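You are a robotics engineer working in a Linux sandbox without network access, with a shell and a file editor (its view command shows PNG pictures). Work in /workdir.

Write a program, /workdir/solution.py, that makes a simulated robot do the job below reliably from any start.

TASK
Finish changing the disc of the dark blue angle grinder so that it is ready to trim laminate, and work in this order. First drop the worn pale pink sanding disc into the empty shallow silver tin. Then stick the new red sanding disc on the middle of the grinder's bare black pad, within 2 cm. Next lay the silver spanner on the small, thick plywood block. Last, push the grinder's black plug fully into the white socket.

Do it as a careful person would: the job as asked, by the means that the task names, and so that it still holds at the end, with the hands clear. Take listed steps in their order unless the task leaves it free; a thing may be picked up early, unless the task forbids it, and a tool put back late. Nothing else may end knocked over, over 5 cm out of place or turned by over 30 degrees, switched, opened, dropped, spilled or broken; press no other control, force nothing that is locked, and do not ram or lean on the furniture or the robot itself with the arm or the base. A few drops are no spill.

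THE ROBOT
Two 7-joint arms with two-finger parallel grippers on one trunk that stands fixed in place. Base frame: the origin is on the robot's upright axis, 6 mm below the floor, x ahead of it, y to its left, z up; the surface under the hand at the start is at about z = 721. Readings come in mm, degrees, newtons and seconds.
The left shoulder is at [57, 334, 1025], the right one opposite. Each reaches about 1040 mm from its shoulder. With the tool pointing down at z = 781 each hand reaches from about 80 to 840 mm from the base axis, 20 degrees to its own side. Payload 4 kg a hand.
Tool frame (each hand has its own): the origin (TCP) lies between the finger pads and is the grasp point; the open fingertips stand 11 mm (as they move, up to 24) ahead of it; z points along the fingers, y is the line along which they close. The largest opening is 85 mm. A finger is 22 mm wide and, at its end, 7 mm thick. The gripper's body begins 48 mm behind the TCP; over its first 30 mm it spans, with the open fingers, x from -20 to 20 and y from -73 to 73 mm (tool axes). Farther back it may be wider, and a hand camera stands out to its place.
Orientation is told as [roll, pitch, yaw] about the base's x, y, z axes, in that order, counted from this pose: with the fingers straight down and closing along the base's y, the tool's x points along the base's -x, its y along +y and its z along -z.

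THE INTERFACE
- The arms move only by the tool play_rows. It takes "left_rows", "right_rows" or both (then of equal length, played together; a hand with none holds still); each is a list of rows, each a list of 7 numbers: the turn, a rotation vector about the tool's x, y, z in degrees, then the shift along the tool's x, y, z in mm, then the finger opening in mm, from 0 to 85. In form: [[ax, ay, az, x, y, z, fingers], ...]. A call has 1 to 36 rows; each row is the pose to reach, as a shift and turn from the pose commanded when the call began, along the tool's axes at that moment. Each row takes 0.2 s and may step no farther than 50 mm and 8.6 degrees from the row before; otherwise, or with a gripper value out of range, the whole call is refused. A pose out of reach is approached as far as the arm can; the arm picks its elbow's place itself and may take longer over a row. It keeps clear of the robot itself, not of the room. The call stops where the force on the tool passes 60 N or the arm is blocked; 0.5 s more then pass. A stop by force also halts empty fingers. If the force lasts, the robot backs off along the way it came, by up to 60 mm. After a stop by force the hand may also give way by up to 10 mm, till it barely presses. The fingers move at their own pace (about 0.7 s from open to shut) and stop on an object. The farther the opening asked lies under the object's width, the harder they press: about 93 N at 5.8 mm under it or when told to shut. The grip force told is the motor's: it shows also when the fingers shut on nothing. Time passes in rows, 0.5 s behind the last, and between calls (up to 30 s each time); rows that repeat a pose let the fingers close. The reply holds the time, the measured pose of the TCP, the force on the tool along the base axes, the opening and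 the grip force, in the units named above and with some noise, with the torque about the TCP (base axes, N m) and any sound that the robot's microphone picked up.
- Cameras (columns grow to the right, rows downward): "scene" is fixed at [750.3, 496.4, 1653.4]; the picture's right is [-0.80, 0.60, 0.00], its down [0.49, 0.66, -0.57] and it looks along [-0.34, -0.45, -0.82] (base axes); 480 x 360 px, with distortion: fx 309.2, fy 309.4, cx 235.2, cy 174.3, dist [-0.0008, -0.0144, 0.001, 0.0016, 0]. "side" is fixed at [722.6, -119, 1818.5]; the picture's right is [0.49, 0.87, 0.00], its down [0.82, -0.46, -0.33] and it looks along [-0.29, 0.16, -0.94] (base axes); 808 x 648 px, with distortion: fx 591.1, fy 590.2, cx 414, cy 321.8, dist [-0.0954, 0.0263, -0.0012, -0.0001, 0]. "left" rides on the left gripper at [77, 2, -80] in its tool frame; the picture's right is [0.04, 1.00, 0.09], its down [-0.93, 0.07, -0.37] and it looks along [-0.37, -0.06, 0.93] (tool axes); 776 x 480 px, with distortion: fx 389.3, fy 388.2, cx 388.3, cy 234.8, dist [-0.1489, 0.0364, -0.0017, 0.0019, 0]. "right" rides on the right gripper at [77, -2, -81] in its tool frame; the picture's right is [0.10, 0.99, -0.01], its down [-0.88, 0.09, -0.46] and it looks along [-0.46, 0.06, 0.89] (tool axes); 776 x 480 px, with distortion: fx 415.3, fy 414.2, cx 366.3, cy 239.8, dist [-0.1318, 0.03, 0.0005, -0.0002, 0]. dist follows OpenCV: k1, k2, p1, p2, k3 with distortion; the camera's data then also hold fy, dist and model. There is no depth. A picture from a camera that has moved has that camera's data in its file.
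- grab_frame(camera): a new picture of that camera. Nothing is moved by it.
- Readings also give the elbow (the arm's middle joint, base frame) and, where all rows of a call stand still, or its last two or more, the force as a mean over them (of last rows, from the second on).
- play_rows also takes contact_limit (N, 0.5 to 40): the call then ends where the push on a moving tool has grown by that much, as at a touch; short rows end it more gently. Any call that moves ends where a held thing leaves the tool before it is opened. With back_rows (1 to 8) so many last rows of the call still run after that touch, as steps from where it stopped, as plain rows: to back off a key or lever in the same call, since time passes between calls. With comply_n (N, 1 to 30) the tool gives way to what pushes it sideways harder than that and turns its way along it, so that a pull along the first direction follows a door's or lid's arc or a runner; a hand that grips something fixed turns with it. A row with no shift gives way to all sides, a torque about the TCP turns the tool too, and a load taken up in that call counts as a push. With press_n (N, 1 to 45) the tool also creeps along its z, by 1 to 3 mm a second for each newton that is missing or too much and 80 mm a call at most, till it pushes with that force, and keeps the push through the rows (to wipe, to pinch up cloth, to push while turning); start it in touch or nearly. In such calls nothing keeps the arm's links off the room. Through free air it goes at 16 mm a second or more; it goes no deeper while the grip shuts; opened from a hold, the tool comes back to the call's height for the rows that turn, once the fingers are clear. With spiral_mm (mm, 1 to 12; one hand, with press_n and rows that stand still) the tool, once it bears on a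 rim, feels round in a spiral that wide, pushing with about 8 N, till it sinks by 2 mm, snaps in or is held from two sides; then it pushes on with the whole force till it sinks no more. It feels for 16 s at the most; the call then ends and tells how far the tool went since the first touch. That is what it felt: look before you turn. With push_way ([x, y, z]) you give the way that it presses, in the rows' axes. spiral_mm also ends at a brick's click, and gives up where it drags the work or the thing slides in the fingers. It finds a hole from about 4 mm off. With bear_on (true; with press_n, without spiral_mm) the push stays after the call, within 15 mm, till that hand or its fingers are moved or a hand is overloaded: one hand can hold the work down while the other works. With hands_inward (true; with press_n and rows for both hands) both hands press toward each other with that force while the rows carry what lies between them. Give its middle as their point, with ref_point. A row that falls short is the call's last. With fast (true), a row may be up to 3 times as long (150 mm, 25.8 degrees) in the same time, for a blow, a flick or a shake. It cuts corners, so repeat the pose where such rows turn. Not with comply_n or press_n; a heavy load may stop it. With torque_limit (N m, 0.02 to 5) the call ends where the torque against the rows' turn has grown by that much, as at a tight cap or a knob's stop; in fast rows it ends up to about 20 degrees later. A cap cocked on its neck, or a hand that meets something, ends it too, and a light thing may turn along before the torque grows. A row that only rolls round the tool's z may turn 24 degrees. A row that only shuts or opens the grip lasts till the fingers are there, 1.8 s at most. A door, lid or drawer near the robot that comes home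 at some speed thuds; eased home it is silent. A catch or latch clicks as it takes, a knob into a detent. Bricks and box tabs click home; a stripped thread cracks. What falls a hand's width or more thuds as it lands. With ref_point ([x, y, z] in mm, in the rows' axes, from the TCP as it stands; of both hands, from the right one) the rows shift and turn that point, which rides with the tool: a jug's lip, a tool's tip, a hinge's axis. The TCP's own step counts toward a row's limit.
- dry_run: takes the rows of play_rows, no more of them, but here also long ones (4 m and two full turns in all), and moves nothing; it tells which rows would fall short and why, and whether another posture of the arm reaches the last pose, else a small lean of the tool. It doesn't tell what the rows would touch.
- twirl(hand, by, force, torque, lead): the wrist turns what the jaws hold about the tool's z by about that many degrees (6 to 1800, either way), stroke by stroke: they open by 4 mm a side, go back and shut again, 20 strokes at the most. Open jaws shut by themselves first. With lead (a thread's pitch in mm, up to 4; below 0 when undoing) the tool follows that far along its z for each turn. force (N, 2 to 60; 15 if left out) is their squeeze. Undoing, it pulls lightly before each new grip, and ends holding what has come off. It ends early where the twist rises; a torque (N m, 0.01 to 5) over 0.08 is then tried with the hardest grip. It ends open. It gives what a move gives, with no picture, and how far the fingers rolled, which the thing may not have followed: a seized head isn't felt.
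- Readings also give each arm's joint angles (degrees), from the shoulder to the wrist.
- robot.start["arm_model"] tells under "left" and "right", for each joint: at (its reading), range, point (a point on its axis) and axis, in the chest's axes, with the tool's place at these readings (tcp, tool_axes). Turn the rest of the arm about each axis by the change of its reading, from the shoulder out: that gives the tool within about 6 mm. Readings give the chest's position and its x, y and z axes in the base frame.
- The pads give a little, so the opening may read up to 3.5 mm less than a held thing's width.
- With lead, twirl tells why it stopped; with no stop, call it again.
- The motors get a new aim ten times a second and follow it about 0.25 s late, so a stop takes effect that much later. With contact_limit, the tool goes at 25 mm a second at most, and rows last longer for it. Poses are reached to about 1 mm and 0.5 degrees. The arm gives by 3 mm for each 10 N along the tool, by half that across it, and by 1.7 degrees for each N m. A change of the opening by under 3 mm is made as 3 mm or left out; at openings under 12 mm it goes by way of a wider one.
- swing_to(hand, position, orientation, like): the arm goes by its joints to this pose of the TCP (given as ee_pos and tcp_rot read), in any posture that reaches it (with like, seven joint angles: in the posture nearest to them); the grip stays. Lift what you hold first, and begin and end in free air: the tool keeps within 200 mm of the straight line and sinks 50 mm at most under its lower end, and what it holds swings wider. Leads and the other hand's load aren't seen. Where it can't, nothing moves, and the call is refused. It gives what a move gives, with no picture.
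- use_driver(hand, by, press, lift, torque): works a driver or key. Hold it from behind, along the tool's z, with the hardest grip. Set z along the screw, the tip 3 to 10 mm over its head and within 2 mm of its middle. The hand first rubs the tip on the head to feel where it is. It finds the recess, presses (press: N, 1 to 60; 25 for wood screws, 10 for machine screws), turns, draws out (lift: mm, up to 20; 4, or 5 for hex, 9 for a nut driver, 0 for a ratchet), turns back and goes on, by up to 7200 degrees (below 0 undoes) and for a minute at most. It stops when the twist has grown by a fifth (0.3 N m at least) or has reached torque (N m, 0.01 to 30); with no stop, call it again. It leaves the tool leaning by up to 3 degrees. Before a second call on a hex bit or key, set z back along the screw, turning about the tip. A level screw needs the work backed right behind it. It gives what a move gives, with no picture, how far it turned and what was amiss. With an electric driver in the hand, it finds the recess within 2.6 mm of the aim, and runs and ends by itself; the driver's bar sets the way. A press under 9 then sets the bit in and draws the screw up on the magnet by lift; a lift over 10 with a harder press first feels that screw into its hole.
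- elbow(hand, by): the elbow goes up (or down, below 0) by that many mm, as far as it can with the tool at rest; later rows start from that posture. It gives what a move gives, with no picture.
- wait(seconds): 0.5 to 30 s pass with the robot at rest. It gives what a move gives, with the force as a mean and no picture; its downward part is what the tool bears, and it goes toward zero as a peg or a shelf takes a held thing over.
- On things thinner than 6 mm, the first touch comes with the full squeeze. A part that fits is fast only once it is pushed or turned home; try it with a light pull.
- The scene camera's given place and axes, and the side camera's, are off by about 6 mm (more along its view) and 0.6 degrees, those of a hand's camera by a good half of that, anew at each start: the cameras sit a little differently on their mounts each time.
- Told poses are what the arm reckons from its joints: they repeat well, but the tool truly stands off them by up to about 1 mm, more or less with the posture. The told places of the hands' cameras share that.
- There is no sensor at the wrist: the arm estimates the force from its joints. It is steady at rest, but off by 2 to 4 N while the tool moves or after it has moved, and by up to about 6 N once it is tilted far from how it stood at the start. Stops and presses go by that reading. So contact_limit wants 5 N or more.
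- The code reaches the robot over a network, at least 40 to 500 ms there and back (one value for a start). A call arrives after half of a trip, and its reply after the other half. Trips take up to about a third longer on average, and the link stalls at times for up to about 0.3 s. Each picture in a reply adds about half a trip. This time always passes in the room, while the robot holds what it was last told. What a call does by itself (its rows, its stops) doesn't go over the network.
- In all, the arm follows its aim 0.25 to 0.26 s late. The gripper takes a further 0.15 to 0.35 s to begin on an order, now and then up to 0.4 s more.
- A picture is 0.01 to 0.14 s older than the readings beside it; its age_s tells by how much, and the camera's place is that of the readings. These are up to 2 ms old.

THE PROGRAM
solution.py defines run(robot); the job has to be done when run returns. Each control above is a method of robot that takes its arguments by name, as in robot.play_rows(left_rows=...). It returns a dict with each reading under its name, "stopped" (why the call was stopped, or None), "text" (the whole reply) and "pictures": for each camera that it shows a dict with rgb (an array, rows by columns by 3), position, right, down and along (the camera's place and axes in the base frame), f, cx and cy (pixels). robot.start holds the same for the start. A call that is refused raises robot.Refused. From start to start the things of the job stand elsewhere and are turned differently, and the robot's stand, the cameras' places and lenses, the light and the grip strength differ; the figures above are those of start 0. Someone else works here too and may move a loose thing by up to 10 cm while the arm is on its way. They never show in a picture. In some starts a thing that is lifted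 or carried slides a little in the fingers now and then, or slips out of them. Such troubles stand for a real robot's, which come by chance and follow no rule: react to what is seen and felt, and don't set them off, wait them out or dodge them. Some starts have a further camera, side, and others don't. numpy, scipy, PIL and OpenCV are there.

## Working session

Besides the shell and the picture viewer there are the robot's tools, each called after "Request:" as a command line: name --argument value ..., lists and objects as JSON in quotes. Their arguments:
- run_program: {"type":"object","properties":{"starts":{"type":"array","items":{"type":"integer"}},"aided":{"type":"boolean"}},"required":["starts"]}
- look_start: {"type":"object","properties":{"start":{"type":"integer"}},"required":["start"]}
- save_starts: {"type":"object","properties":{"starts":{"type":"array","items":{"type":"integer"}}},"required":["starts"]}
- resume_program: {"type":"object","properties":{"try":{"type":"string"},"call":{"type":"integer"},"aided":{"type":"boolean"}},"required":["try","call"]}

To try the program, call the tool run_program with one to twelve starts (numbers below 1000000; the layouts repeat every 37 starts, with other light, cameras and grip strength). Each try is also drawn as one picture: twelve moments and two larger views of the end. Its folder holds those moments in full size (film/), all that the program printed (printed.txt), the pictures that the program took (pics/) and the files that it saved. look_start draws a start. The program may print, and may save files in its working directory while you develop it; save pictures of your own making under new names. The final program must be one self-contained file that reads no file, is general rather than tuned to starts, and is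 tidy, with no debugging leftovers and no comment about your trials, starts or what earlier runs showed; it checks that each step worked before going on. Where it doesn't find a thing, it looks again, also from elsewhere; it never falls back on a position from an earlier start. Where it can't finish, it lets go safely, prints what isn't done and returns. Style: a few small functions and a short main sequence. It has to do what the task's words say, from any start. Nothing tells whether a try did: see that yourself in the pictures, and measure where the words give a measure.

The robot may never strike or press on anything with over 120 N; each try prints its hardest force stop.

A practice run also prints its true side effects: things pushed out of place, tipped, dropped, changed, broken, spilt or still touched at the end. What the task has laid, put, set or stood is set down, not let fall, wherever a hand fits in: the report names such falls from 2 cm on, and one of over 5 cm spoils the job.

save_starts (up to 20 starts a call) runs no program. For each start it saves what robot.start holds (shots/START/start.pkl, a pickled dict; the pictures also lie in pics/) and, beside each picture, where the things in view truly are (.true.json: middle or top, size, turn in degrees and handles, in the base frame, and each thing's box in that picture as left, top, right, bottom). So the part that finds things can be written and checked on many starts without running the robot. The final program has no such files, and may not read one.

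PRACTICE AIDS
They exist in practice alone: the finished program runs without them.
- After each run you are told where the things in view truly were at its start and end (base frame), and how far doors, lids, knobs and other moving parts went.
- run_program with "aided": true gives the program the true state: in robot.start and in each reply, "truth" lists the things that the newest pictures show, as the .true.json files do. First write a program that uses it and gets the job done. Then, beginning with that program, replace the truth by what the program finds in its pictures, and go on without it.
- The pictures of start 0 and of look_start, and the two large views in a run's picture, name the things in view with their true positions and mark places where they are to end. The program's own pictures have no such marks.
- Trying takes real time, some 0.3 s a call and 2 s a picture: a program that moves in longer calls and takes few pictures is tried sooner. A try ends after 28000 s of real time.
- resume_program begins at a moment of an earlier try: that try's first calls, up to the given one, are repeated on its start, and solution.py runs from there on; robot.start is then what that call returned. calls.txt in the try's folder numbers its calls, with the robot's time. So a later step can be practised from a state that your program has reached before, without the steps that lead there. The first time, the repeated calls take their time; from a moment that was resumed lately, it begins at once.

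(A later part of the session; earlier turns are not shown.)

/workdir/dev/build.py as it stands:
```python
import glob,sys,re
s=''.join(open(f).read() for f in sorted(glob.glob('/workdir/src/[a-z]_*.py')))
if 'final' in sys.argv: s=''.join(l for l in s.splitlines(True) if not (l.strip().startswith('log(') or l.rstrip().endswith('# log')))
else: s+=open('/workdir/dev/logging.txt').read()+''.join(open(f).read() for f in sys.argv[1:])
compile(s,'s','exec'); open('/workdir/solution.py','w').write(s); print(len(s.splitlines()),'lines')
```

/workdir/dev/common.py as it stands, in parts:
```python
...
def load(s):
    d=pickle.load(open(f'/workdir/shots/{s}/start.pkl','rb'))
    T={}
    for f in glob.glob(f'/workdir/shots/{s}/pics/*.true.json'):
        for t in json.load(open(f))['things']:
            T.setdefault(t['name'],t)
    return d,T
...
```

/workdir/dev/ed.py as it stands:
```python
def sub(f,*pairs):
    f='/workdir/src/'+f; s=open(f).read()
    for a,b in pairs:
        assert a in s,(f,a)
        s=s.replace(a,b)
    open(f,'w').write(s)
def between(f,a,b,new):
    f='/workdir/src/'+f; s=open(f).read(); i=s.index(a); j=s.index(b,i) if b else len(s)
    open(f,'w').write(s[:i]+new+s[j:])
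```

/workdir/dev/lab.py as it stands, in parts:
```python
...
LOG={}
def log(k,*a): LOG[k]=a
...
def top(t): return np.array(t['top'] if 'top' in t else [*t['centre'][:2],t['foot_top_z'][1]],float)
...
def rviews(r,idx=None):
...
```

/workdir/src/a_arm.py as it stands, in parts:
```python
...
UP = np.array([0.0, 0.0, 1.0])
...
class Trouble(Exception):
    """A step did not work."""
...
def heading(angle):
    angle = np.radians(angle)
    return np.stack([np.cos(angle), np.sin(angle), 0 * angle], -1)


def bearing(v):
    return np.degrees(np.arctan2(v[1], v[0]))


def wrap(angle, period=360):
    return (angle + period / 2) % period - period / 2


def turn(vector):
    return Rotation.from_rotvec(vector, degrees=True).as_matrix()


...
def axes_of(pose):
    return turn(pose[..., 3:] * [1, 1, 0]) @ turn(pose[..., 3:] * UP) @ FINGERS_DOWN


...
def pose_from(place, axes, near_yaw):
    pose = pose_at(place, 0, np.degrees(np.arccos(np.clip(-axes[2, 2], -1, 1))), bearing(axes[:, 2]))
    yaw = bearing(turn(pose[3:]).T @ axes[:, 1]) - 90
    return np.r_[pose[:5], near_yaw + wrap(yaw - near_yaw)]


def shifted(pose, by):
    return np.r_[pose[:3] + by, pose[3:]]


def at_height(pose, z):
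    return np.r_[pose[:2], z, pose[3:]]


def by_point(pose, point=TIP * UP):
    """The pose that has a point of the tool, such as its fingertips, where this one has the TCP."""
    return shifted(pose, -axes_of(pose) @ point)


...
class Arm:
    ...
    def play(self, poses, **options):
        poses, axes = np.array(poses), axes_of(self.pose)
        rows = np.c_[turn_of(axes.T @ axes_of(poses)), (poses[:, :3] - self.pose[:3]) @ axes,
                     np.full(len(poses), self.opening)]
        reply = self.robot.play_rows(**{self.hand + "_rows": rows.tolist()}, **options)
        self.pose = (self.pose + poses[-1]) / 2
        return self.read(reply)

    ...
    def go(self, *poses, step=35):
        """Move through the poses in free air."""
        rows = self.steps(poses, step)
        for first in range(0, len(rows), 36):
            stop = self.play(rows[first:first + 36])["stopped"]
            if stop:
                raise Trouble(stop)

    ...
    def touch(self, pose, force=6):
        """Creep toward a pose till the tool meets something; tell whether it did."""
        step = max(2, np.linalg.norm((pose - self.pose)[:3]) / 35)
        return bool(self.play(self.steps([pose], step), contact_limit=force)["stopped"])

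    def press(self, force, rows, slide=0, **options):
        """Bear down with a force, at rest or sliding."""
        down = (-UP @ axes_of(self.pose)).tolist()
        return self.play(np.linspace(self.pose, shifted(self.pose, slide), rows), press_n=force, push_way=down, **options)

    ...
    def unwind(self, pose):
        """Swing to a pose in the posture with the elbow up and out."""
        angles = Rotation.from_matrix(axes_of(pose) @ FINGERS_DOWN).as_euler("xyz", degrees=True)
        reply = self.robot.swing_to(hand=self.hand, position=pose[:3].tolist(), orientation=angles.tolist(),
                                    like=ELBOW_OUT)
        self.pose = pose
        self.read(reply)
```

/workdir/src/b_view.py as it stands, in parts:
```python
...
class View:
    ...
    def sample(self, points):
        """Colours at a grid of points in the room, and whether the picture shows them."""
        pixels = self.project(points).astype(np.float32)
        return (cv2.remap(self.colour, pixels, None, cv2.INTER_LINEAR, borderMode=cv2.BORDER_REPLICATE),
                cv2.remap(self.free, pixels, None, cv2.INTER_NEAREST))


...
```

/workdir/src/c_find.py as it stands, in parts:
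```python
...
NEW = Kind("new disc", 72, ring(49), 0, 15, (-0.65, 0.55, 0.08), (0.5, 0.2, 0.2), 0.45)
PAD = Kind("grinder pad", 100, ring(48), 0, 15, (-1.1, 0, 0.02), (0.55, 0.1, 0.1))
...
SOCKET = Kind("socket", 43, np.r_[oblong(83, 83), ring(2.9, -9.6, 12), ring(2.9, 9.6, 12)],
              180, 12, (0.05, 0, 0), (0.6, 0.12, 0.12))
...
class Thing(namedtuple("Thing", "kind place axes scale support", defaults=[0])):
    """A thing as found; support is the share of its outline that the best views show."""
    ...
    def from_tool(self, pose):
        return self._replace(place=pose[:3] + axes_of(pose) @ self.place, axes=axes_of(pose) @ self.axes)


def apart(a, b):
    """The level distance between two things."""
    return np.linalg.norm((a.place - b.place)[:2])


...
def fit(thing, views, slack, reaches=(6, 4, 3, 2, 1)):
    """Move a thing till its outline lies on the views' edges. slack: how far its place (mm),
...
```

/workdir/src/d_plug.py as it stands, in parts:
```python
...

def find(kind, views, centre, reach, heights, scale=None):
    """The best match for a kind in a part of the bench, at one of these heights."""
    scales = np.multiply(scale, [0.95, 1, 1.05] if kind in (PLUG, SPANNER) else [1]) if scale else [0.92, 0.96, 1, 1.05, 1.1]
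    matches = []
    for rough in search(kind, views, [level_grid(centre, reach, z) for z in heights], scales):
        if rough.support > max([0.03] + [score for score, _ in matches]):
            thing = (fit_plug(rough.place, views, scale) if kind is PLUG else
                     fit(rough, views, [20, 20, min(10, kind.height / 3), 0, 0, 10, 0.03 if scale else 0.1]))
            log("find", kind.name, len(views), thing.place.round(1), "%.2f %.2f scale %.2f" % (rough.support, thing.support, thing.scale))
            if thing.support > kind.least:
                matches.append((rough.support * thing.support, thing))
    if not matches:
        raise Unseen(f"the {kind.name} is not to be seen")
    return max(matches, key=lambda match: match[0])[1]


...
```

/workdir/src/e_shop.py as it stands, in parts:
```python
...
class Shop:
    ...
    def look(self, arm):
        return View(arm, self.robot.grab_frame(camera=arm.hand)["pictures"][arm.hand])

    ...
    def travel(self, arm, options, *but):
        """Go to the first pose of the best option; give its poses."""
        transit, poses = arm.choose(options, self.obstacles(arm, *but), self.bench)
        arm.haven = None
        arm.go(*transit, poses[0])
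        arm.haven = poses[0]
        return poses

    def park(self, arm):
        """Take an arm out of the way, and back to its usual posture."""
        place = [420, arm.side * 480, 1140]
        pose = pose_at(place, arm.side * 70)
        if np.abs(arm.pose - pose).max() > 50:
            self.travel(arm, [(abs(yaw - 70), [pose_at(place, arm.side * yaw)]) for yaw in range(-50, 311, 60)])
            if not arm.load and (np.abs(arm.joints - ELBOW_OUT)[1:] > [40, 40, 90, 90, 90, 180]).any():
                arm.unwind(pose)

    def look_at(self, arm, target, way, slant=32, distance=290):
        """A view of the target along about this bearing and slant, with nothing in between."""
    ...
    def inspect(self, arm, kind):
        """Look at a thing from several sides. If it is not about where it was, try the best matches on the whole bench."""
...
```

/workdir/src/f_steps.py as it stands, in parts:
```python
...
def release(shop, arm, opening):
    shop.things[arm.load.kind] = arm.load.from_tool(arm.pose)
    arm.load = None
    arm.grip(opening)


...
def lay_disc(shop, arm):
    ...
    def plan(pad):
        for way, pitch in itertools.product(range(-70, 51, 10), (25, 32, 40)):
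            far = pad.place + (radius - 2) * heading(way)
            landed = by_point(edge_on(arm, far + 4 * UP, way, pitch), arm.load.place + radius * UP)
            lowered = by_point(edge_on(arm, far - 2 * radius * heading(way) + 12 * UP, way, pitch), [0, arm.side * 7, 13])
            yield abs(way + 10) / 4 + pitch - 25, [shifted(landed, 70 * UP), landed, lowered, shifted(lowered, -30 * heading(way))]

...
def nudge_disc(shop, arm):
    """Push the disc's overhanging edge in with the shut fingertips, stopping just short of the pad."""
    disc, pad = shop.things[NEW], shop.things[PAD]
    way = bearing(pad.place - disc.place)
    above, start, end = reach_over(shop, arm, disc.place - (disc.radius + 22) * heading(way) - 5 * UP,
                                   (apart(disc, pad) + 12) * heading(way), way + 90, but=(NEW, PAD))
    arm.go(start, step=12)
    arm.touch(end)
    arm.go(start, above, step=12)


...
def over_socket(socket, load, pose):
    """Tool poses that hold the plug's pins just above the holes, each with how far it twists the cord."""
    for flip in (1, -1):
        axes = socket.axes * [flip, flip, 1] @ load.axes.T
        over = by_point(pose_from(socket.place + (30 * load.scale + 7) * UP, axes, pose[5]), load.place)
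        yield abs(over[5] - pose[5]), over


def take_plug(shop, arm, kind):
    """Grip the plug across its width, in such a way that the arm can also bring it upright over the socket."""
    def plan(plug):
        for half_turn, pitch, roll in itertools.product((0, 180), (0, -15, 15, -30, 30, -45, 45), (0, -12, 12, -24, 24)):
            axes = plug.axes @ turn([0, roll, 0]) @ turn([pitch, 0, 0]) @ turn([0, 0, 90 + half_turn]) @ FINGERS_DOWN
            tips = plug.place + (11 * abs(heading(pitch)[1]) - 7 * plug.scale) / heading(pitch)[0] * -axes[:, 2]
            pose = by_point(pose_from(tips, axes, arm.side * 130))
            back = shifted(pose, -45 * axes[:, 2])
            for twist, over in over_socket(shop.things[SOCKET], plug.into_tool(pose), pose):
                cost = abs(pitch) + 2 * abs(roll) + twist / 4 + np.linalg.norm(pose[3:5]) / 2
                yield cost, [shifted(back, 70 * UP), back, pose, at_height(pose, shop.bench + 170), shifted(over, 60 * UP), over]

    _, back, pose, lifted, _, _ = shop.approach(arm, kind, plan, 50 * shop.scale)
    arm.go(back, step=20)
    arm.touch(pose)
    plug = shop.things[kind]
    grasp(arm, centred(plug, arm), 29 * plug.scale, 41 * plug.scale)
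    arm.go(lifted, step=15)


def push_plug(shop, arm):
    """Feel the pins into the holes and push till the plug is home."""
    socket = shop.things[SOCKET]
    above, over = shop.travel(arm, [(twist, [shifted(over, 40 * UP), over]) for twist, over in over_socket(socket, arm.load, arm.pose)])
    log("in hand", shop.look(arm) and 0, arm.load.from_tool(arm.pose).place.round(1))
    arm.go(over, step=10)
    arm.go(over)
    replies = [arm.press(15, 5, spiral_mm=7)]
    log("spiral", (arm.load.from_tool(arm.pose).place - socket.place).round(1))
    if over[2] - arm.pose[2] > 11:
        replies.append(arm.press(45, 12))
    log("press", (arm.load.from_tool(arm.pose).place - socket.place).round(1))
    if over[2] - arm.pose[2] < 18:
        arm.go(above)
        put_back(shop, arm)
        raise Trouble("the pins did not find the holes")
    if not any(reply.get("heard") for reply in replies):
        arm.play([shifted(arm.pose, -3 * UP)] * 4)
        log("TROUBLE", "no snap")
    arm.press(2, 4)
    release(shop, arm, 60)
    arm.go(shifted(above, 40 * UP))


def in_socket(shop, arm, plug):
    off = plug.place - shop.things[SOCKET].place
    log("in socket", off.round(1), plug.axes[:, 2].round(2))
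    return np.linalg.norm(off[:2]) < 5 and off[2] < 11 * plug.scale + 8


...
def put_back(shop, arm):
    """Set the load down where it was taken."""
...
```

```bash
cd /workdir/dev; python3 - <<'E'
from ed import *
sub('f_steps.py',('''disc.place - (disc.radius + 22) * heading(way) - 5 * UP,
                                   (apart(disc, pad) + 12) * heading(way), way + 90, but=(NEW, PAD))''','''disc.place - (disc.radius + 26) * heading(way) - 9 * UP,
                                   (apart(disc, pad) + 13) * heading(way), way, but=(NEW, PAD))'''),
('    arm.touch(end)\n','    arm.touch(end, 8)\n'),
('far + 4 * UP','far + 6 * UP'))
between('f_steps.py','def push_plug(','def in_socket(','''def insert(arm, over):
    """Feel the pins into the holes and push till the plug is home; tell whether they went in."""
    arm.go(over, step=10)
    arm.go(over)
    replies = [arm.press(15, 5, spiral_mm=7)]
    log("spiral", (arm.pose - over)[:3].round(1))
    if replies[0]["stopped"] or over[2] - arm.pose[2] > 11:
        replies.append(arm.press(45, 12))
    log("press", (arm.pose - over)[:3].round(1))
    if over[2] - arm.pose[2] < 17:
        arm.go(at_height(arm.pose, over[2]), step=10)
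        return False
    if not any(reply.get("heard") for reply in replies):
        arm.play([shifted(arm.pose, -3 * UP)] * 4)
        log("TROUBLE", "no snap")
    arm.press(2, 4)
    return True


def push_plug(shop, arm):
    """Insert the plug as it is held, or else tipped either way, since it may have turned between the fingers."""
    above, over = shop.travel(arm, [(twist, [shifted(over, 40 * UP), over])
                                    for twist, over in over_socket(shop.things[SOCKET], arm.load, arm.pose)])
    log("in hand", shop.look(arm) and 0, arm.load.from_tool(arm.pose).place.round(1))
    pins = arm.load.place - 30 * arm.load.axes[:, 2]
    for tilt in (0, 9, -9):
        tipped = pose_from(by_point(over, -pins)[:3], axes_of(over) @ turn([0, tilt, 0]), over[5])
        if insert(arm, by_point(tipped, pins)):
            release(shop, arm, 60)
            return arm.go(shifted(above, 40 * UP))
    arm.go(above)
    put_back(shop, arm)
    raise Trouble("the pins did not find the holes")


''')
sub('f_steps.py',('''    _, back, pose, lifted, _, _ = shop.approach''','''    shop.inspect(arm, SOCKET)
    _, back, pose, lifted, _, _ = shop.approach'''),('off[2] < 11 * plug.scale + 8','off[2] < 11 * plug.scale + 7'))
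sub('d_plug.py',('''def find(kind''','''def align_holes(socket, views):
    """The square socket turned so that both its holes are dark: a cord across it can pass for one."""
    def lightness(axes):
        holes = socket.place + socket.scale * np.outer([-9.6, 9.6], axes[:, 0])
        colours, free = map(np.array, zip(*[view.sample(holes[None]) for view in views]))
        return ((colours[..., 0] * free).sum(0) / (free.sum(0) + 0.1)).max()

    axes = min(socket.axes, socket.axes @ turn(90 * UP), key=lightness)
    log("holes", lightness(socket.axes).round(2), lightness(socket.axes @ turn(90 * UP)).round(2))
    return fit(socket._replace(axes=axes), views, [5, 5, 5, 0, 0, 3, 0.02], (3, 2, 1))


def find(kind'''),
('''            log("find", kind.name''','''            if kind is SOCKET:
                thing = align_holes(thing, views)
            log("find", kind.name'''))
sub('e_shop.py',('''                arm.unwind(pose)

    def look_at''','''                with contextlib.suppress(self.robot.Refused):
                    arm.unwind(pose)

    def look_at'''))
E
python3 build.py; python3 - <<'E'
from lab import *
for s in (40,74,75,76,78,80,81,82,84,86,87,88):
    V=rviews(f'29_{s}',range(9,19)); p=V.pop().pic; t=Thing(SOCKET,*p['things']['socket']); f=align_holes(t,V); T=p['truth']['socket']
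    print(s,np.array(LOG['holes']),(f.place-top(T)).round(1),round(wrap(bearing(f.axes[:,0])-T['yaw'],180),1),end=' | ')
E
```

```text
1237 lines
40 [-0.72  0.16] [ 0.5  0.3 -1.8] 0.3 | 74 [-0.87 -0.  ] [ 0.  -0.9 -1.6] -0.4 | 75 [-0.88  0.07] [ 0.4  0.5 -1.9] -0.3 | 76 [ 0.09 -0.9 ] [-0.5 -1.  -0.7] -0.0 | 78 [-0.72  0.06] [ 0.1 -0.7 -0.9] -0.6 | 80 [-0.69  0.09] [-0.1  0.7 -0.9] 0.0 | 81 [-0.73  0.15] [-0.6  0.2 -1.2] 0.0 | 82 [-0.74  0.12] [ 0.6 -0.4 -3.6] -0.1 | 84 [-0.52  0.13] [-0.7  0.  -2.7] -0.4 | 86 [-0.67 -0.  ] [-0.8  0.7 -0.6] 0.3 | 87 [-0.77  0.15] [ 0.3 -0.7 -4.1] 0.4 | 88 [-0.7  0. ] [ 0.  -0.5  0. ] 0.0 | 
```

Request:
run_program --starts '[75,76,77,89,90,91,92,93,94,95,98,99]' --aided true

```text
start 75: the program ran to its end; ended at 1102 s after 428 calls; force stops 0; side effects: spanner was dropped, not set down; picture: runs/034_start75/film.png
truly, at the start (base frame, mm): used sanding disc middle [540.0, -113.0, 821.0], turned 89.0 degrees; shallow tin middle [757.0, -128.0, 734.0], turned 75.0 degrees; new coarse disc middle [536.0, 71.0, 777.0], turned 89.0 degrees; grinder pad face top [716.0, 343.0, 804.0], turned 89.0 degrees; spanner middle [680.0, 30.0, 714.0], turned 13.0 degrees; plywood block middle [442.0, 202.0, 719.0], turned 84.0 degrees; grinder plug middle [438.0, -158.0, 730.0], turned 142.0 degrees; socket middle [399.0, -395.0, 739.0], turned 89.0 degrees; wood stain tin middle [560.0, -108.0, 765.0], turned 89.0 degrees; claw hammer middle [562.0, -400.0, 725.0], turned 96.0 degrees; glue spreader middle [706.0, 200.0, 977.0], turned 149.0 degrees; laminate chip middle [651.0, -297.0, 711.0], turned 141.0 degrees; small wax polish tin middle [536.0, 71.0, 743.0], turned 89.0 degrees; cut-off glue bottle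 middle [706.0, 200.0, 843.0], turned 124.0 degrees; amber screw tub middle [769.0, -270.0, 747.0], turned 76.0 degrees; grinder cord middle [418.0, 286.0, 712.0]
truly, at the end (base frame, mm): used sanding disc middle [759.0, -130.0, 714.0], turned 102.0 degrees; shallow tin middle [757.0, -128.0, 734.0], turned 75.0 degrees; new coarse disc middle [712.0, 346.0, 805.0], turned 36.0 degrees; grinder pad face top [716.0, 343.0, 804.0], turned 87.0 degrees; spanner middle [602.0, 124.0, 722.0], turned 121.0 degrees; plywood block middle [442.0, 202.0, 719.0], turned 84.0 degrees; grinder plug middle [438.0, -158.0, 730.0], turned 142.0 degrees; socket middle [399.0, -395.0, 739.0], turned 89.0 degrees
truly, parts that move: grinder pad turns from 0 (shut) to 360 (open) degrees: 0 at the start, -2 to 0.5 on the way, -2 at the end; grinder switch slides from 0 (shut) to 10 (open) mm: 0 at the start, 0 to 0 on the way, 0 at the end
spanner stopped in row 16 (left hand): the held thing left the tool; the commanded pose is now the measured on
spanner the left arm has no free way there
spanner the spanner is not to be seen
spanner the spanner is not to be seen
spanner the spanner is not to be seen
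spanner the spanner is not to be seen
Not done: spanner onto the block, plug into the socket (the spanner is not to be seen).

start 76: the program ran to its end; ended at 465 s after 198 calls; force stops 0; side effects: none; picture: runs/034_start76/film.png
truly, at the start (base frame, mm): used sanding disc middle [535.0, -134.0, 818.0], turned 95.0 degrees; shallow tin middle [741.0, -133.0, 731.0], turned 175.0 degrees; new coarse disc middle [512.0, 46.0, 776.0], turned 95.0 degrees; grinder pad face top [660.0, 334.0, 801.0], turned 95.0 degrees; spanner middle [718.0, 35.0, 711.0], turned -149.0 degrees; plywood block middle [437.0, 188.0, 715.0], turned -44.0 degrees; grinder plug middle [488.0, -203.0, 727.0], turned -20.0 degrees; socket middle [425.0, -427.0, 736.0], turned 95.0 degrees; glue spreader middle [652.0, 144.0, 963.0], turned 103.0 degrees; cut-off glue bottle middle [652.0, 144.0, 835.0], turned 78.0 degrees; grinder pad middle [660.0, 334.0, 795.0], turned to 0.0 degrees (shut 0.0, open 360.0); grinder switch middle [572.0, 295.0, 735.0], slid to 0.0 (shut 0.0, open 10.0); angle grinder middle [548.0, 325.0, 741.0], turned 5.0 degrees; small wax polish tin middle [512.0, 46.0, 741.0], turned 95.0 degrees; grinder cord middle [383.0, 215.0, 716.0]; wood stain tin middle [554.0, -127.0, 762.0], turned 95.0 degrees
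truly, at the end (base frame, mm): used sanding disc middle [745.0, -132.0, 712.0], turned 103.0 degrees; shallow tin middle [741.0, -133.0, 731.0], turned 175.0 degrees; new coarse disc middle [663.0, 333.0, 801.0], turned 146.0 degrees; grinder pad face top [660.0, 334.0, 801.0], turned 95.0 degrees; spanner middle [439.0, 185.0, 726.0], turned -59.0 degrees; plywood block middle [437.0, 188.0, 715.0], turned -44.0 degrees; grinder plug middle [425.0, -427.0, 750.0], turned -86.0 degrees; socket middle [425.0, -427.0, 736.0], turned 95.0 degrees; glue spreader middle [652.0, 144.0, 963.0], turned 103.0 degrees; grinder pad middle [660.0, 334.0, 795.0], turned to -0.2 degrees (shut 0.0, open 360.0)
truly, parts that move: grinder pad turns from 0 (shut) to 360 (open) degrees: 0 at the start, -0.2 to 0 on the way, -0.2 at the end; grinder switch slides from 0 (shut) to 10 (open) mm: 0 at the start, 0 to 0 on the way, 0 at the end

start 77: the program ran to its end; ended at 728 s after 295 calls; force stops 0; side effects: none; picture: runs/034_start77/film.png
truly, at the start (base frame, mm): used sanding disc middle [591.0, -128.0, 923.0], turned 93.0 degrees; shallow tin middle [796.0, -109.0, 825.0], turned -94.0 degrees; new coarse disc middle [570.0, 77.0, 878.0], turned 93.0 degrees; grinder pad face top [747.0, 400.0, 904.0], turned 93.0 degrees; spanner middle [819.0, 72.0, 802.0], turned -96.0 degrees; plywood block middle [508.0, 190.0, 807.0], turned -176.0 degrees; grinder plug middle [521.0, -240.0, 821.0], turned 38.0 degrees; socket middle [459.0, -459.0, 832.0], turned 93.0 degrees; glue spreader middle [695.0, 175.0, 1098.0], turned 164.0 degrees; wood stain tin middle [614.0, -121.0, 860.0], turned 93.0 degrees; claw hammer middle [643.0,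 -449.0, 814.0], turned 100.0 degrees; grinder cord middle [455.0, 258.0, 806.0]; cut-off glue bottle middle [695.0, 175.0, 948.0], turned 139.0 degrees; small wax polish tin middle [570.0, 77.0, 838.0], turned 93.0 degrees; laminate chip middle [727.0, -342.0, 798.0], turned -150.0 degrees; grinder switch middle [646.0, 358.0, 830.0], slid to 0.0 (shut 0.0, open 12.0)
truly, at the end (base frame, mm): used sanding disc middle [799.0, -110.0, 803.0], turned 103.0 degrees; shallow tin middle [796.0, -109.0, 825.0], turned -94.0 degrees; new coarse disc middle [742.0, 401.0, 905.0], turned 92.0 degrees; grinder pad face top [747.0, 400.0, 904.0], turned 92.0 degrees; spanner middle [755.0, 52.0, 802.0], turned -89.0 degrees; plywood block middle [508.0, 190.0, 807.0], turned -176.0 degrees; grinder plug middle [521.0, -240.0, 821.0], turned 38.0 degrees; socket middle [459.0, -459.0, 832.0], turned 93.0 degrees; angle grinder middle [620.0, 393.0, 836.0], turned 3.0 degrees; claw hammer middle [643.0, -449.0, 814.0], turned 100.0 degrees; grinder cord middle [455.0, 258.0, 806.0]; grinder switch middle [646.0, 358.0, 830.0], slid to 0.0 (shut 0.0, open 12.0); grinder pad middle [747.0, 400.0, 898.0], turned to -1.2 degrees (shut 0.0, open 360.0); flat file middle [683.0, 519.0, 800.0], turned -174.0 degrees; glue spreader middle [695.0, 175.0, 1098.0], turned 164.0 degrees
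truly, parts that move: grinder switch slides from 0 (shut) to 12 (open) mm: 0 at the start, 0 to 0 on the way, 0 at the end; grinder pad turns from 0 (shut) to 360 (open) degrees: 0 at the start, -1.2 to 0 on the way, -1.2 at the end
spanner the left arm has no free way there
spanner the right arm has no free way there
spanner the left arm has no free way there
spanner stopped in row 5 (right hand): the held thing left the tool; the commanded pose is now the measured on
spanner the fingers missed the spanner
Not done: spanner onto the block, plug into the socket (the fingers missed the spanner).

start 89: the program ran to its end; ended at 574 s after 234 calls; force stops 0; side effects: none; picture: runs/034_start89/film.png
truly, at the start (base frame, mm): used sanding disc middle [535.0, -103.0, 804.0], turned 94.0 degrees; shallow tin middle [755.0, -111.0, 717.0], turned -4.0 degrees; new coarse disc middle [514.0, 78.0, 764.0], turned 94.0 degrees; grinder pad face top [666.0, 365.0, 787.0], turned 94.0 degrees; spanner middle [706.0, 39.0, 697.0], turned 100.0 degrees; plywood block middle [459.0, 251.0, 701.0], turned -167.0 degrees; grinder plug middle [486.0, -312.0, 714.0], turned -120.0 degrees; socket middle [421.0, -397.0, 722.0], turned 94.0 degrees; claw hammer middle [583.0, -386.0, 706.0], turned 101.0 degrees; glue spreader middle [659.0, 193.0, 930.0], turned 143.0 degrees; wood stain tin middle [554.0, -97.0, 748.0], turned 94.0 degrees; laminate chip middle [664.0, -275.0, 694.0], turned 178.0 degrees; amber screw tub middle [742.0, -238.0, 730.0], turned 94.0 degrees; cut-off glue bottle middle [659.0, 192.0, 811.0], turned 118.0 degrees; small wax polish tin middle [514.0, 78.0, 728.0], turned 94.0 degrees; white drawer front middle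 [727.0, -417.0, 700.0], turned 92.0 degrees
truly, at the end (base frame, mm): used sanding disc middle [756.0, -110.0, 698.0], turned 35.0 degrees; shallow tin middle [755.0, -111.0, 717.0], turned -4.0 degrees; new coarse disc middle [666.0, 365.0, 788.0], turned 35.0 degrees; grinder pad face top [666.0, 365.0, 787.0], turned 94.0 degrees; spanner middle [462.0, 252.0, 713.0], turned 14.0 degrees; plywood block middle [461.0, 247.0, 701.0], turned -169.0 degrees; grinder plug middle [421.0, -397.0, 736.0], turned -86.0 degrees; socket middle [421.0, -397.0, 722.0], turned 94.0 degrees; glue spreader middle [659.0, 193.0, 930.0], turned 143.0 degrees
truly, parts that move: grinder pad turns from 0 (shut) to 360 (open) degrees: 0 at the start, 0 to 0.3 on the way, 0.3 at the end; grinder switch slides from 0 (shut) to 10 (open) mm: 0 at the start, 0 to 0 on the way, 0 at the end
spanner the fingers did not land where they should
spanner the fingers missed the spanner

start 90: the program ran to its end; ended at 424 s after 185 calls; force stops 0; side effects: none; picture: runs/034_start90/film.png
truly, at the start (base frame, mm): used sanding disc middle [546.0, -119.0, 813.0], turned 94.0 degrees; shallow tin middle [703.0, -122.0, 726.0], turned -161.0 degrees; new coarse disc middle [523.0, 61.0, 766.0], turned 94.0 degrees; grinder pad face top [674.0, 348.0, 796.0], turned 94.0 degrees; spanner middle [731.0, 14.0, 706.0], turned -171.0 degrees; plywood block middle [438.0, 210.0, 711.0], turned 8.0 degrees; grinder plug middle [398.0, -219.0, 718.0], turned -83.0 degrees; socket middle [434.0, -412.0, 731.0], turned 94.0 degrees; glue spreader middle [675.0, 161.0, 950.0], turned 84.0 degrees; wood stain tin middle [565.0, -113.0, 757.0], turned 94.0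 degrees; cut-off glue bottle middle [676.0, 161.0, 826.0], turned 59.0 degrees; grinder switch middle [586.0, 309.0, 730.0], slid to 0.0 (shut 0.0, open 10.0); grinder pad middle [674.0, 348.0, 790.0], turned to 0.0 degrees (shut 0.0, open 360.0); claw hammer middle [594.0, -401.0, 716.0], turned 101.0 degrees; small wax polish tin middle [523.0, 61.0, 734.0], turned 94.0 degrees; angle grinder middle [562.0, 339.0, 736.0], turned 4.0 degrees
truly, at the end (base frame, mm): used sanding disc middle [707.0, -125.0, 707.0], turned 19.0 degrees; shallow tin middle [703.0, -122.0, 726.0], turned -161.0 degrees; new coarse disc middle [676.0, 348.0, 797.0], turned 35.0 degrees; grinder pad face top [674.0, 348.0, 796.0], turned 93.0 degrees; spanner middle [441.0, 212.0, 722.0], turned 9.0 degrees; plywood block middle [438.0, 210.0, 711.0], turned 8.0 degrees; grinder plug middle [434.0, -412.0, 745.0], turned -86.0 degrees; socket middle [434.0, -412.0, 731.0], turned 94.0 degrees; glue spreader middle [675.0, 161.0, 950.0], turned 84.0 degrees
truly, parts that move: grinder switch slides from 0 (shut) to 10 (open) mm: 0 at the start, 0 to 0 on the way, 0 at the end; grinder pad turns from 0 (shut) to 360 (open) degrees: 0 at the start, -1 to 0.1 on the way, -1 at the end

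start 91: the program ran to its end; ended at 503 s after 197 calls; force stops 0; side effects: none; picture: runs/034_start91/film.png
truly, at the start (base frame, mm): used sanding disc middle [535.0, -111.0, 830.0], turned 88.0 degrees; shallow tin middle [789.0, 7.0, 740.0], turned -125.0 degrees; new coarse disc middle [532.0, 77.0, 784.0], turned 88.0 degrees; grinder pad face top [720.0, 355.0, 812.0], turned 88.0 degrees; spanner middle [637.0, -6.0, 719.0], turned 94.0 degrees; plywood block middle [439.0, 229.0, 724.0], turned 90.0 degrees; grinder plug middle [439.0, -66.0, 736.0], turned 179.0 degrees; socket middle [386.0, -400.0, 746.0], turned 88.0 degrees; glue spreader middle [726.0, 231.0, 969.0], turned 122.0 degrees; wood stain tin middle [555.0, -107.0, 772.0], turned 88.0 degrees; cut-off glue bottle middle [726.0, 231.0, 842.0], turned 97.0 degrees; claw hammer middle [554.0, -407.0, 730.0], turned 95.0 degrees; small wax polish tin middle [532.0, 77.0, 750.0], turned 88.0 degrees; grinder switch middle [625.0, 326.0, 744.0], slid to 0.0 (shut 0.0, open 11.0); grinder cord middle [411.0, 313.0, 718.0]; angle grinder middle [604.0, 359.0, 751.0], turned -2.0 degrees
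truly, at the end (base frame, mm): used sanding disc middle [790.0, 6.0, 720.0], turned 89.0 degrees; shallow tin middle [789.0, 7.0, 740.0], turned -125.0 degrees; new coarse disc middle [718.0, 354.0, 813.0], turned 65.0 degrees; grinder pad face top [720.0, 355.0, 812.0], turned 88.0 degrees; spanner middle [438.0, 228.0, 737.0], turned 91.0 degrees; plywood block middle [440.0, 229.0, 724.0], turned 90.0 degrees; grinder plug middle [386.0, -400.0, 759.0], turned 88.0 degrees; socket middle [386.0, -400.0, 746.0], turned 88.0 degrees; glue spreader middle [726.0, 231.0, 969.0], turned 122.0 degrees
truly, parts that move: grinder switch slides from 0 (shut) to 11 (open) mm: 0 at the start, 0 to 0 on the way, 0 at the end; grinder pad turns from 0 (shut) to 360 (open) degrees: 0 at the start, 0 to 0.3 on the way, 0.3 at the end

start 92: the program ran to its end; ended at 749 s after 381 calls; force stops 0; side effects: none; picture: runs/034_start92/film.png
truly, at the start (base frame, mm): used sanding disc middle [569.0, -130.0, 890.0], turned 88.0 degrees; shallow tin middle [802.0, -154.0, 794.0], turned -94.0 degrees; new coarse disc middle [567.0, 71.0, 843.0], turned 88.0 degrees; grinder pad face top [766.0, 369.0, 871.0], turned 88.0 degrees; spanner middle [727.0, -16.0, 771.0], turned -178.0 degrees; plywood block middle [561.0, 206.0, 776.0], turned -35.0 degrees; grinder plug middle [550.0, -222.0, 790.0], turned 111.0 degrees; socket middle [412.0, -440.0, 801.0], turned 88.0 degrees; wood stain tin middle [592.0, -126.0, 828.0], turned 88.0 degrees; grinder cord middle [444.0, 280.0, 776.0]; small wax polish tin middle [567.0, 71.0, 805.0], turned 88.0 degrees; glue spreader middle [765.0, 250.0, 1064.0], turned 157.0 degrees; claw hammer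 middle [592.0, -447.0, 782.0], turned 95.0 degrees; cut-off glue bottle middle [765.0, 250.0, 916.0], turned 132.0 degrees; grinder switch middle [665.0, 337.0, 798.0], slid to 0.0 (shut 0.0, open 11.0); angle grinder middle [642.0, 373.0, 805.0], turned -2.0 degrees
truly, at the end (base frame, mm): used sanding disc middle [806.0, -155.0, 772.0], turned 97.0 degrees; shallow tin middle [802.0, -154.0, 794.0], turned -94.0 degrees; new coarse disc middle [761.0, 371.0, 872.0], turned 33.0 degrees; grinder pad face top [766.0, 369.0, 871.0], turned 93.0 degrees; spanner middle [796.0, -72.0, 771.0], turned 154.0 degrees; plywood block middle [561.0, 206.0, 776.0], turned -35.0 degrees; grinder plug middle [550.0, -222.0, 790.0], turned 110.0 degrees; socket middle [412.0, -440.0, 801.0], turned 88.0 degrees; claw hammer middle [592.0, -447.0, 782.0], turned 95.0 degrees; grinder cord middle [444.0, 280.0, 777.0]; angle grinder middle [642.0, 373.0, 805.0], turned -2.0 degrees; glue spreader middle [765.0, 250.0, 1064.0], turned 157.0 degrees
truly, parts that move: grinder switch slides from 0 (shut) to 11 (open) mm: 0 at the start, 0 to 0 on the way, 0 at the end; grinder pad turns from 0 (shut) to 360 (open) degrees: 0 at the start, 0 to 5.2 on the way, 5.2 at the end
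spanner the fingers missed the spanner
spanner the spanner is not to be seen
spanner the left arm has no free way there
spanner the spanner is not to be seen
spanner the spanner is not to be seen
spanner the spanner is not to be seen
Not done: spanner onto the block, plug into the socket (the spanner is not to be seen).

start 93: the program ran to its end; ended at 452 s after 187 calls; force stops 0; side effects: none; picture: runs/034_start93/film.png
truly, at the start (base frame, mm): used sanding disc middle [501.0, -145.0, 938.0], turned 87.0 degrees; shallow tin middle [713.0, -186.0, 838.0], turned -88.0 degrees; new coarse disc middle [503.0, 65.0, 889.0], turned 87.0 degrees; grinder pad face top [717.0, 374.0, 919.0], turned 87.0 degrees; spanner middle [772.0, 3.0, 814.0], turned 157.0 degrees; plywood block middle [521.0, 220.0, 819.0], turned -67.0 degrees; grinder plug middle [392.0, -331.0, 833.0], turned -95.0 degrees; socket middle [332.0, -466.0, 846.0], turned 87.0 degrees; wood stain tin middle [525.0, -141.0, 874.0], turned 87.0 degrees; small wax polish tin middle [503.0, 65.0, 849.0], turned 87.0 degrees; claw hammer middle [519.0, -476.0, 827.0], turned 94.0 degrees; glue spreader middle [696.0, 226.0, 1123.0], turned 106.0 degrees; grinder cord middle [389.0, 271.0, 815.0]; cut-off glue bottle middle [696.0, 226.0, 966.0], turned 81.0 degrees; laminate chip middle [627.0, -369.0, 811.0], turned -113.0 degrees; amber screw tub middle [707.0, -322.0, 853.0], turned 109.0 degrees
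truly, at the end (base frame, mm): used sanding disc middle [716.0, -188.0, 815.0], turned 118.0 degrees; shallow tin middle [713.0, -186.0, 838.0], turned -88.0 degrees; new coarse disc middle [715.0, 373.0, 919.0], turned 48.0 degrees; grinder pad face top [717.0, 374.0, 919.0], turned 88.0 degrees; spanner middle [523.0, 217.0, 832.0], turned -68.0 degrees; plywood block middle [521.0, 220.0, 819.0], turned -67.0 degrees; grinder plug middle [332.0, -467.0, 859.0], turned -93.0 degrees; socket middle [332.0, -466.0, 846.0], turned 87.0 degrees; claw hammer middle [519.0, -476.0, 827.0], turned 94.0 degrees; angle grinder middle [586.0, 380.0, 850.0], turned -3.0 degrees; glue spreader middle [696.0, 226.0, 1123.0], turned 106.0 degrees; grinder switch middle [610.0, 342.0, 843.0], slid to 0.0 (shut 0.0, open 12.0); grinder pad middle [717.0, 374.0, 912.0], turned to 0.2 degrees (shut 0.0, open 360.0); flat file middle [645.0, 463.0, 813.0], turned -180.0 degrees; grinder cord middle [387.0, 254.0, 816.0]; laminate chip middle [627.0, -369.0, 811.0], turned -113.0 degrees
truly, parts that move: grinder switch slides from 0 (shut) to 12 (open) mm: 0 at the start, 0 to 0 on the way, 0 at the end; grinder pad turns from 0 (shut) to 360 (open) degrees: 0 at the start, -0.3 to 0.2 on the way, 0.2 at the end

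start 94: the program ran to its end; ended at 577 s after 233 calls; force stops 0; side effects: none; picture: runs/034_start94/film.png
truly, at the start (base frame, mm): used sanding disc middle [534.0, -107.0, 819.0], turned 88.0 degrees; shallow tin middle [699.0, -133.0, 732.0], turned 73.0 degrees; new coarse disc middle [531.0, 77.0, 781.0], turned 88.0 degrees; grinder pad face top [713.0, 349.0, 802.0], turned 88.0 degrees; spanner middle [693.0, 3.0, 711.0], turned -121.0 degrees; plywood block middle [505.0, 212.0, 715.0], turned 116.0 degrees; grinder plug middle [463.0, -171.0, 728.0], turned -126.0 degrees; socket middle [390.0, -390.0, 737.0], turned 88.0 degrees; glue spreader middle [700.0, 219.0, 955.0], turned 92.0 degrees; cut-off glue bottle middle [700.0, 219.0, 831.0], turned 67.0 degrees; claw hammer middle [552.0, -396.0, 721.0], turned 95.0 degrees; small wax polish tin middle [531.0, 77.0, 744.0], turned 88.0 degrees; amber screw tub middle [695.0, -255.0, 745.0], turned 119.0 degrees; laminate chip middle [635.0, -302.0, 708.0], turned -151.0 degrees; wood stain tin middle [554.0, -103.0, 763.0], turned 88.0 degrees; grinder switch middle [620.0, 320.0, 736.0], slid to 0.0 (shut 0.0, open 10.0)
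truly, at the end (base frame, mm): used sanding disc middle [701.0, -130.0, 712.0], turned 102.0 degrees; shallow tin middle [699.0, -133.0, 732.0], turned 73.0 degrees; new coarse disc middle [712.0, 349.0, 803.0], turned 37.0 degrees; grinder pad face top [713.0, 349.0, 802.0], turned 88.0 degrees; spanner middle [506.0, 211.0, 727.0], turned -63.0 degrees; plywood block middle [505.0, 212.0, 715.0], turned 116.0 degrees; grinder plug middle [390.0, -390.0, 751.0], turned -92.0 degrees; socket middle [390.0, -390.0, 737.0], turned 88.0 degrees; glue spreader middle [700.0, 219.0, 955.0], turned 92.0 degrees
truly, parts that move: grinder switch slides from 0 (shut) to 10 (open) mm: 0 at the start, 0 to 0 on the way, 0 at the end; grinder pad turns from 0 (shut) to 360 (open) degrees: 0 at the start, -1.5 to 0 on the way, -0.4 at the end

start 95: the program ran to its end; ended at 536 s after 224 calls; force stops 0; side effects: none; picture: runs/034_start95/film.png
truly, at the start (base frame, mm): used sanding disc middle [514.0, -62.0, 812.0], turned 91.0 degrees; shallow tin middle [719.0, 10.0, 725.0], turned 13.0 degrees; new coarse disc middle [502.0, 119.0, 772.0], turned 91.0 degrees; grinder pad face top [668.0, 397.0, 795.0], turned 91.0 degrees; spanner middle [745.0, 100.0, 705.0], turned 167.0 degrees; plywood block middle [418.0, 249.0, 709.0], turned -153.0 degrees; grinder plug middle [410.0, -200.0, 721.0], turned -24.0 degrees; socket middle [385.0, -347.0, 730.0], turned 91.0 degrees; glue spreader middle [592.0, 251.0, 965.0], turned 176.0 degrees; cut-off glue bottle middle [592.0, 251.0, 833.0], turned 151.0 degrees; wood stain tin middle [533.0, -56.0, 756.0], turned 91.0 degrees; claw hammer middle [546.0, -345.0, 715.0], turned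 98.0 degrees; laminate chip middle [624.0, -242.0, 702.0], turned 169.0 degrees; grinder pad middle [668.0, 397.0, 789.0], turned to 0.0 degrees (shut 0.0, open 360.0); grinder switch middle [578.0, 364.0, 729.0], slid to 0.0 (shut 0.0, open 10.0); grinder cord middle [377.0, 282.0, 709.0]
truly, at the end (base frame, mm): used sanding disc middle [724.0, 9.0, 706.0], turned 70.0 degrees; shallow tin middle [719.0, 10.0, 725.0], turned 13.0 degrees; new coarse disc middle [666.0, 398.0, 795.0], turned 31.0 degrees; grinder pad face top [668.0, 397.0, 795.0], turned 91.0 degrees; spanner middle [417.0, 248.0, 721.0], turned -152.0 degrees; plywood block middle [418.0, 249.0, 709.0], turned -153.0 degrees; grinder plug middle [385.0, -347.0, 744.0], turned -89.0 degrees; socket middle [385.0, -347.0, 730.0], turned 91.0 degrees; glue spreader middle [592.0, 251.0, 965.0], turned 176.0 degrees; cut-off glue bottle middle [592.0, 251.0, 833.0], turned 151.0 degrees; grinder pad middle [668.0, 397.0, 789.0], turned to -0.5 degrees (shut 0.0, open 360.0); angle grinder middle [556.0, 394.0, 735.0], turned 1.0 degrees
truly, parts that move: grinder pad turns from 0 (shut) to 360 (open) degrees: 0 at the start, -0.5 to 0.1 on the way, -0.5 at the end; grinder switch slides from 0 (shut) to 10 (open) mm: 0 at the start, 0 to 0 on the way, 0 at the end
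spanner the fingers missed the spanner
spanner the fingers missed the spanner

start 98: the program ran to its end; ended at 601 s after 231 calls; force stops 0; side effects: none; picture: runs/034_start98/film.png
truly, at the start (base frame, mm): used sanding disc middle [495.0, -133.0, 921.0], turned 89.0 degrees; shallow tin middle [733.0, -150.0, 823.0], turned 5.0 degrees; new coarse disc middle [491.0, 73.0, 870.0], turned 89.0 degrees; grinder pad face top [694.0, 379.0, 902.0], turned 89.0 degrees; spanner middle [734.0, 49.0, 800.0], turned -60.0 degrees; plywood block middle [410.0, 222.0, 805.0], turned 160.0 degrees; grinder plug middle [411.0, -184.0, 819.0], turned -178.0 degrees; socket middle [336.0, -451.0, 831.0], turned 89.0 degrees; glue spreader middle [622.0, 193.0, 1083.0], turned 96.0 degrees; cut-off glue bottle middle [622.0, 193.0, 939.0], turned 71.0 degrees; small wax polish tin middle [491.0, 73.0, 833.0], turned 89.0 degrees; wood stain tin middle [518.0, -128.0, 858.0], turned 89.0 degrees; grinder cord middle [342.0, 309.0, 801.0]; grinder switch middle [590.0, 346.0, 828.0], slid to 0.0 (shut 0.0, open 12.0); angle grinder middle [567.0, 382.0, 835.0], turned -1.0 degrees; grinder pad middle [694.0, 379.0, 896.0], turned to 0.0 degrees (shut 0.0, open 360.0)
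truly, at the end (base frame, mm): used sanding disc middle [736.0, -151.0, 801.0], turned 118.0 degrees; shallow tin middle [733.0, -150.0, 823.0], turned 5.0 degrees; new coarse disc middle [694.0, 382.0, 903.0], turned 28.0 degrees; grinder pad face top [694.0, 379.0, 902.0], turned 88.0 degrees; spanner middle [411.0, 222.0, 818.0], turned -3.0 degrees; plywood block middle [410.0, 222.0, 805.0], turned 160.0 degrees; grinder plug middle [336.0, -451.0, 845.0], turned -92.0 degrees; socket middle [336.0, -451.0, 831.0], turned 89.0 degrees; glue spreader middle [622.0, 193.0, 1083.0], turned 96.0 degrees; claw hammer middle [518.0, -457.0, 813.0], turned 95.0 degrees; angle grinder middle [567.0, 382.0, 835.0], turned -2.0 degrees; grinder switch middle [590.0, 346.0, 828.0], slid to 0.0 (shut 0.0, open 12.0); grinder pad middle [694.0, 379.0, 896.0], turned to -0.3 degrees (shut 0.0, open 360.0); flat file middle [636.0, 459.0, 799.0], turned 171.0 degrees; cut-off glue bottle middle [622.0, 193.0, 939.0], turned 71.0 degrees; laminate chip middle [620.0, -343.0, 797.0], turned -149.0 degrees
truly, parts that move: grinder switch slides from 0 (shut) to 12 (open) mm: 0 at the start, 0 to 0 on the way, 0 at the end; grinder pad turns from 0 (shut) to 360 (open) degrees: 0 at the start, -0.6 to 0 on the way, -0.3 at the end; spindle lock button slides from 0 (shut) to 4 (open) mm: -0 at the start, -0 to -0 on the way, -0 at the end

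start 99: the program ran to its end; ended at 514 s after 186 calls; force stops 0; side effects: none; picture: runs/034_start99/film.png
truly, at the start (base frame, mm): used sanding disc middle [566.0, -211.0, 897.0], turned 84.0 degrees; shallow tin middle [798.0, -256.0, 802.0], turned -167.0 degrees; new coarse disc middle [578.0, -11.0, 851.0], turned 84.0 degrees; grinder pad face top [798.0, 270.0, 879.0], turned 84.0 degrees; spanner middle [724.0, -83.0, 779.0], turned -171.0 degrees; plywood block middle [532.0, 140.0, 784.0], turned 165.0 degrees; grinder plug middle [470.0, -354.0, 798.0], turned 145.0 degrees; socket middle [387.0, -507.0, 809.0], turned 84.0 degrees; wood stain tin middle [588.0, -208.0, 836.0], turned 84.0 degrees; glue spreader middle [779.0, 147.0, 1043.0], turned 162.0 degrees; small wax polish tin middle [578.0, -11.0, 813.0], turned 84.0 degrees; claw hammer middle [565.0, -527.0, 790.0], turned 91.0 degrees; grinder cord middle [463.0, 224.0, 781.0]; cut-off glue bottle middle [779.0, 147.0, 909.0], turned 137.0 degrees; laminate chip middle [675.0, -428.0, 776.0], turned 159.0 degrees; grinder switch middle [694.0, 246.0, 806.0], slid to 0.0 (shut 0.0, open 11.0)
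truly, at the end (base frame, mm): used sanding disc middle [802.0, -262.0, 780.0], turned 114.0 degrees; shallow tin middle [798.0, -257.0, 802.0], turned -167.0 degrees; new coarse disc middle [798.0, 269.0, 879.0], turned 45.0 degrees; grinder pad face top [798.0, 270.0, 879.0], turned 84.0 degrees; spanner middle [530.0, 140.0, 797.0], turned 166.0 degrees; plywood block middle [532.0, 139.0, 784.0], turned 165.0 degrees; grinder plug middle [387.0, -507.0, 823.0], turned 84.0 degrees; socket middle [387.0, -507.0, 809.0], turned 84.0 degrees; claw hammer middle [565.0, -527.0, 790.0], turned 91.0 degrees; wood stain tin middle [588.0, -208.0, 836.0], turned 84.0 degrees; laminate chip middle [675.0, -428.0, 776.0], turned 159.0 degrees
truly, parts that move: grinder switch slides from 0 (shut) to 11 (open) mm: 0 at the start, 0 to 0 on the way, 0 at the end; grinder pad turns from 0 (shut) to 360 (open) degrees: 0 at the start, -0.1 to 0.3 on the way, 0.3 at the end
```

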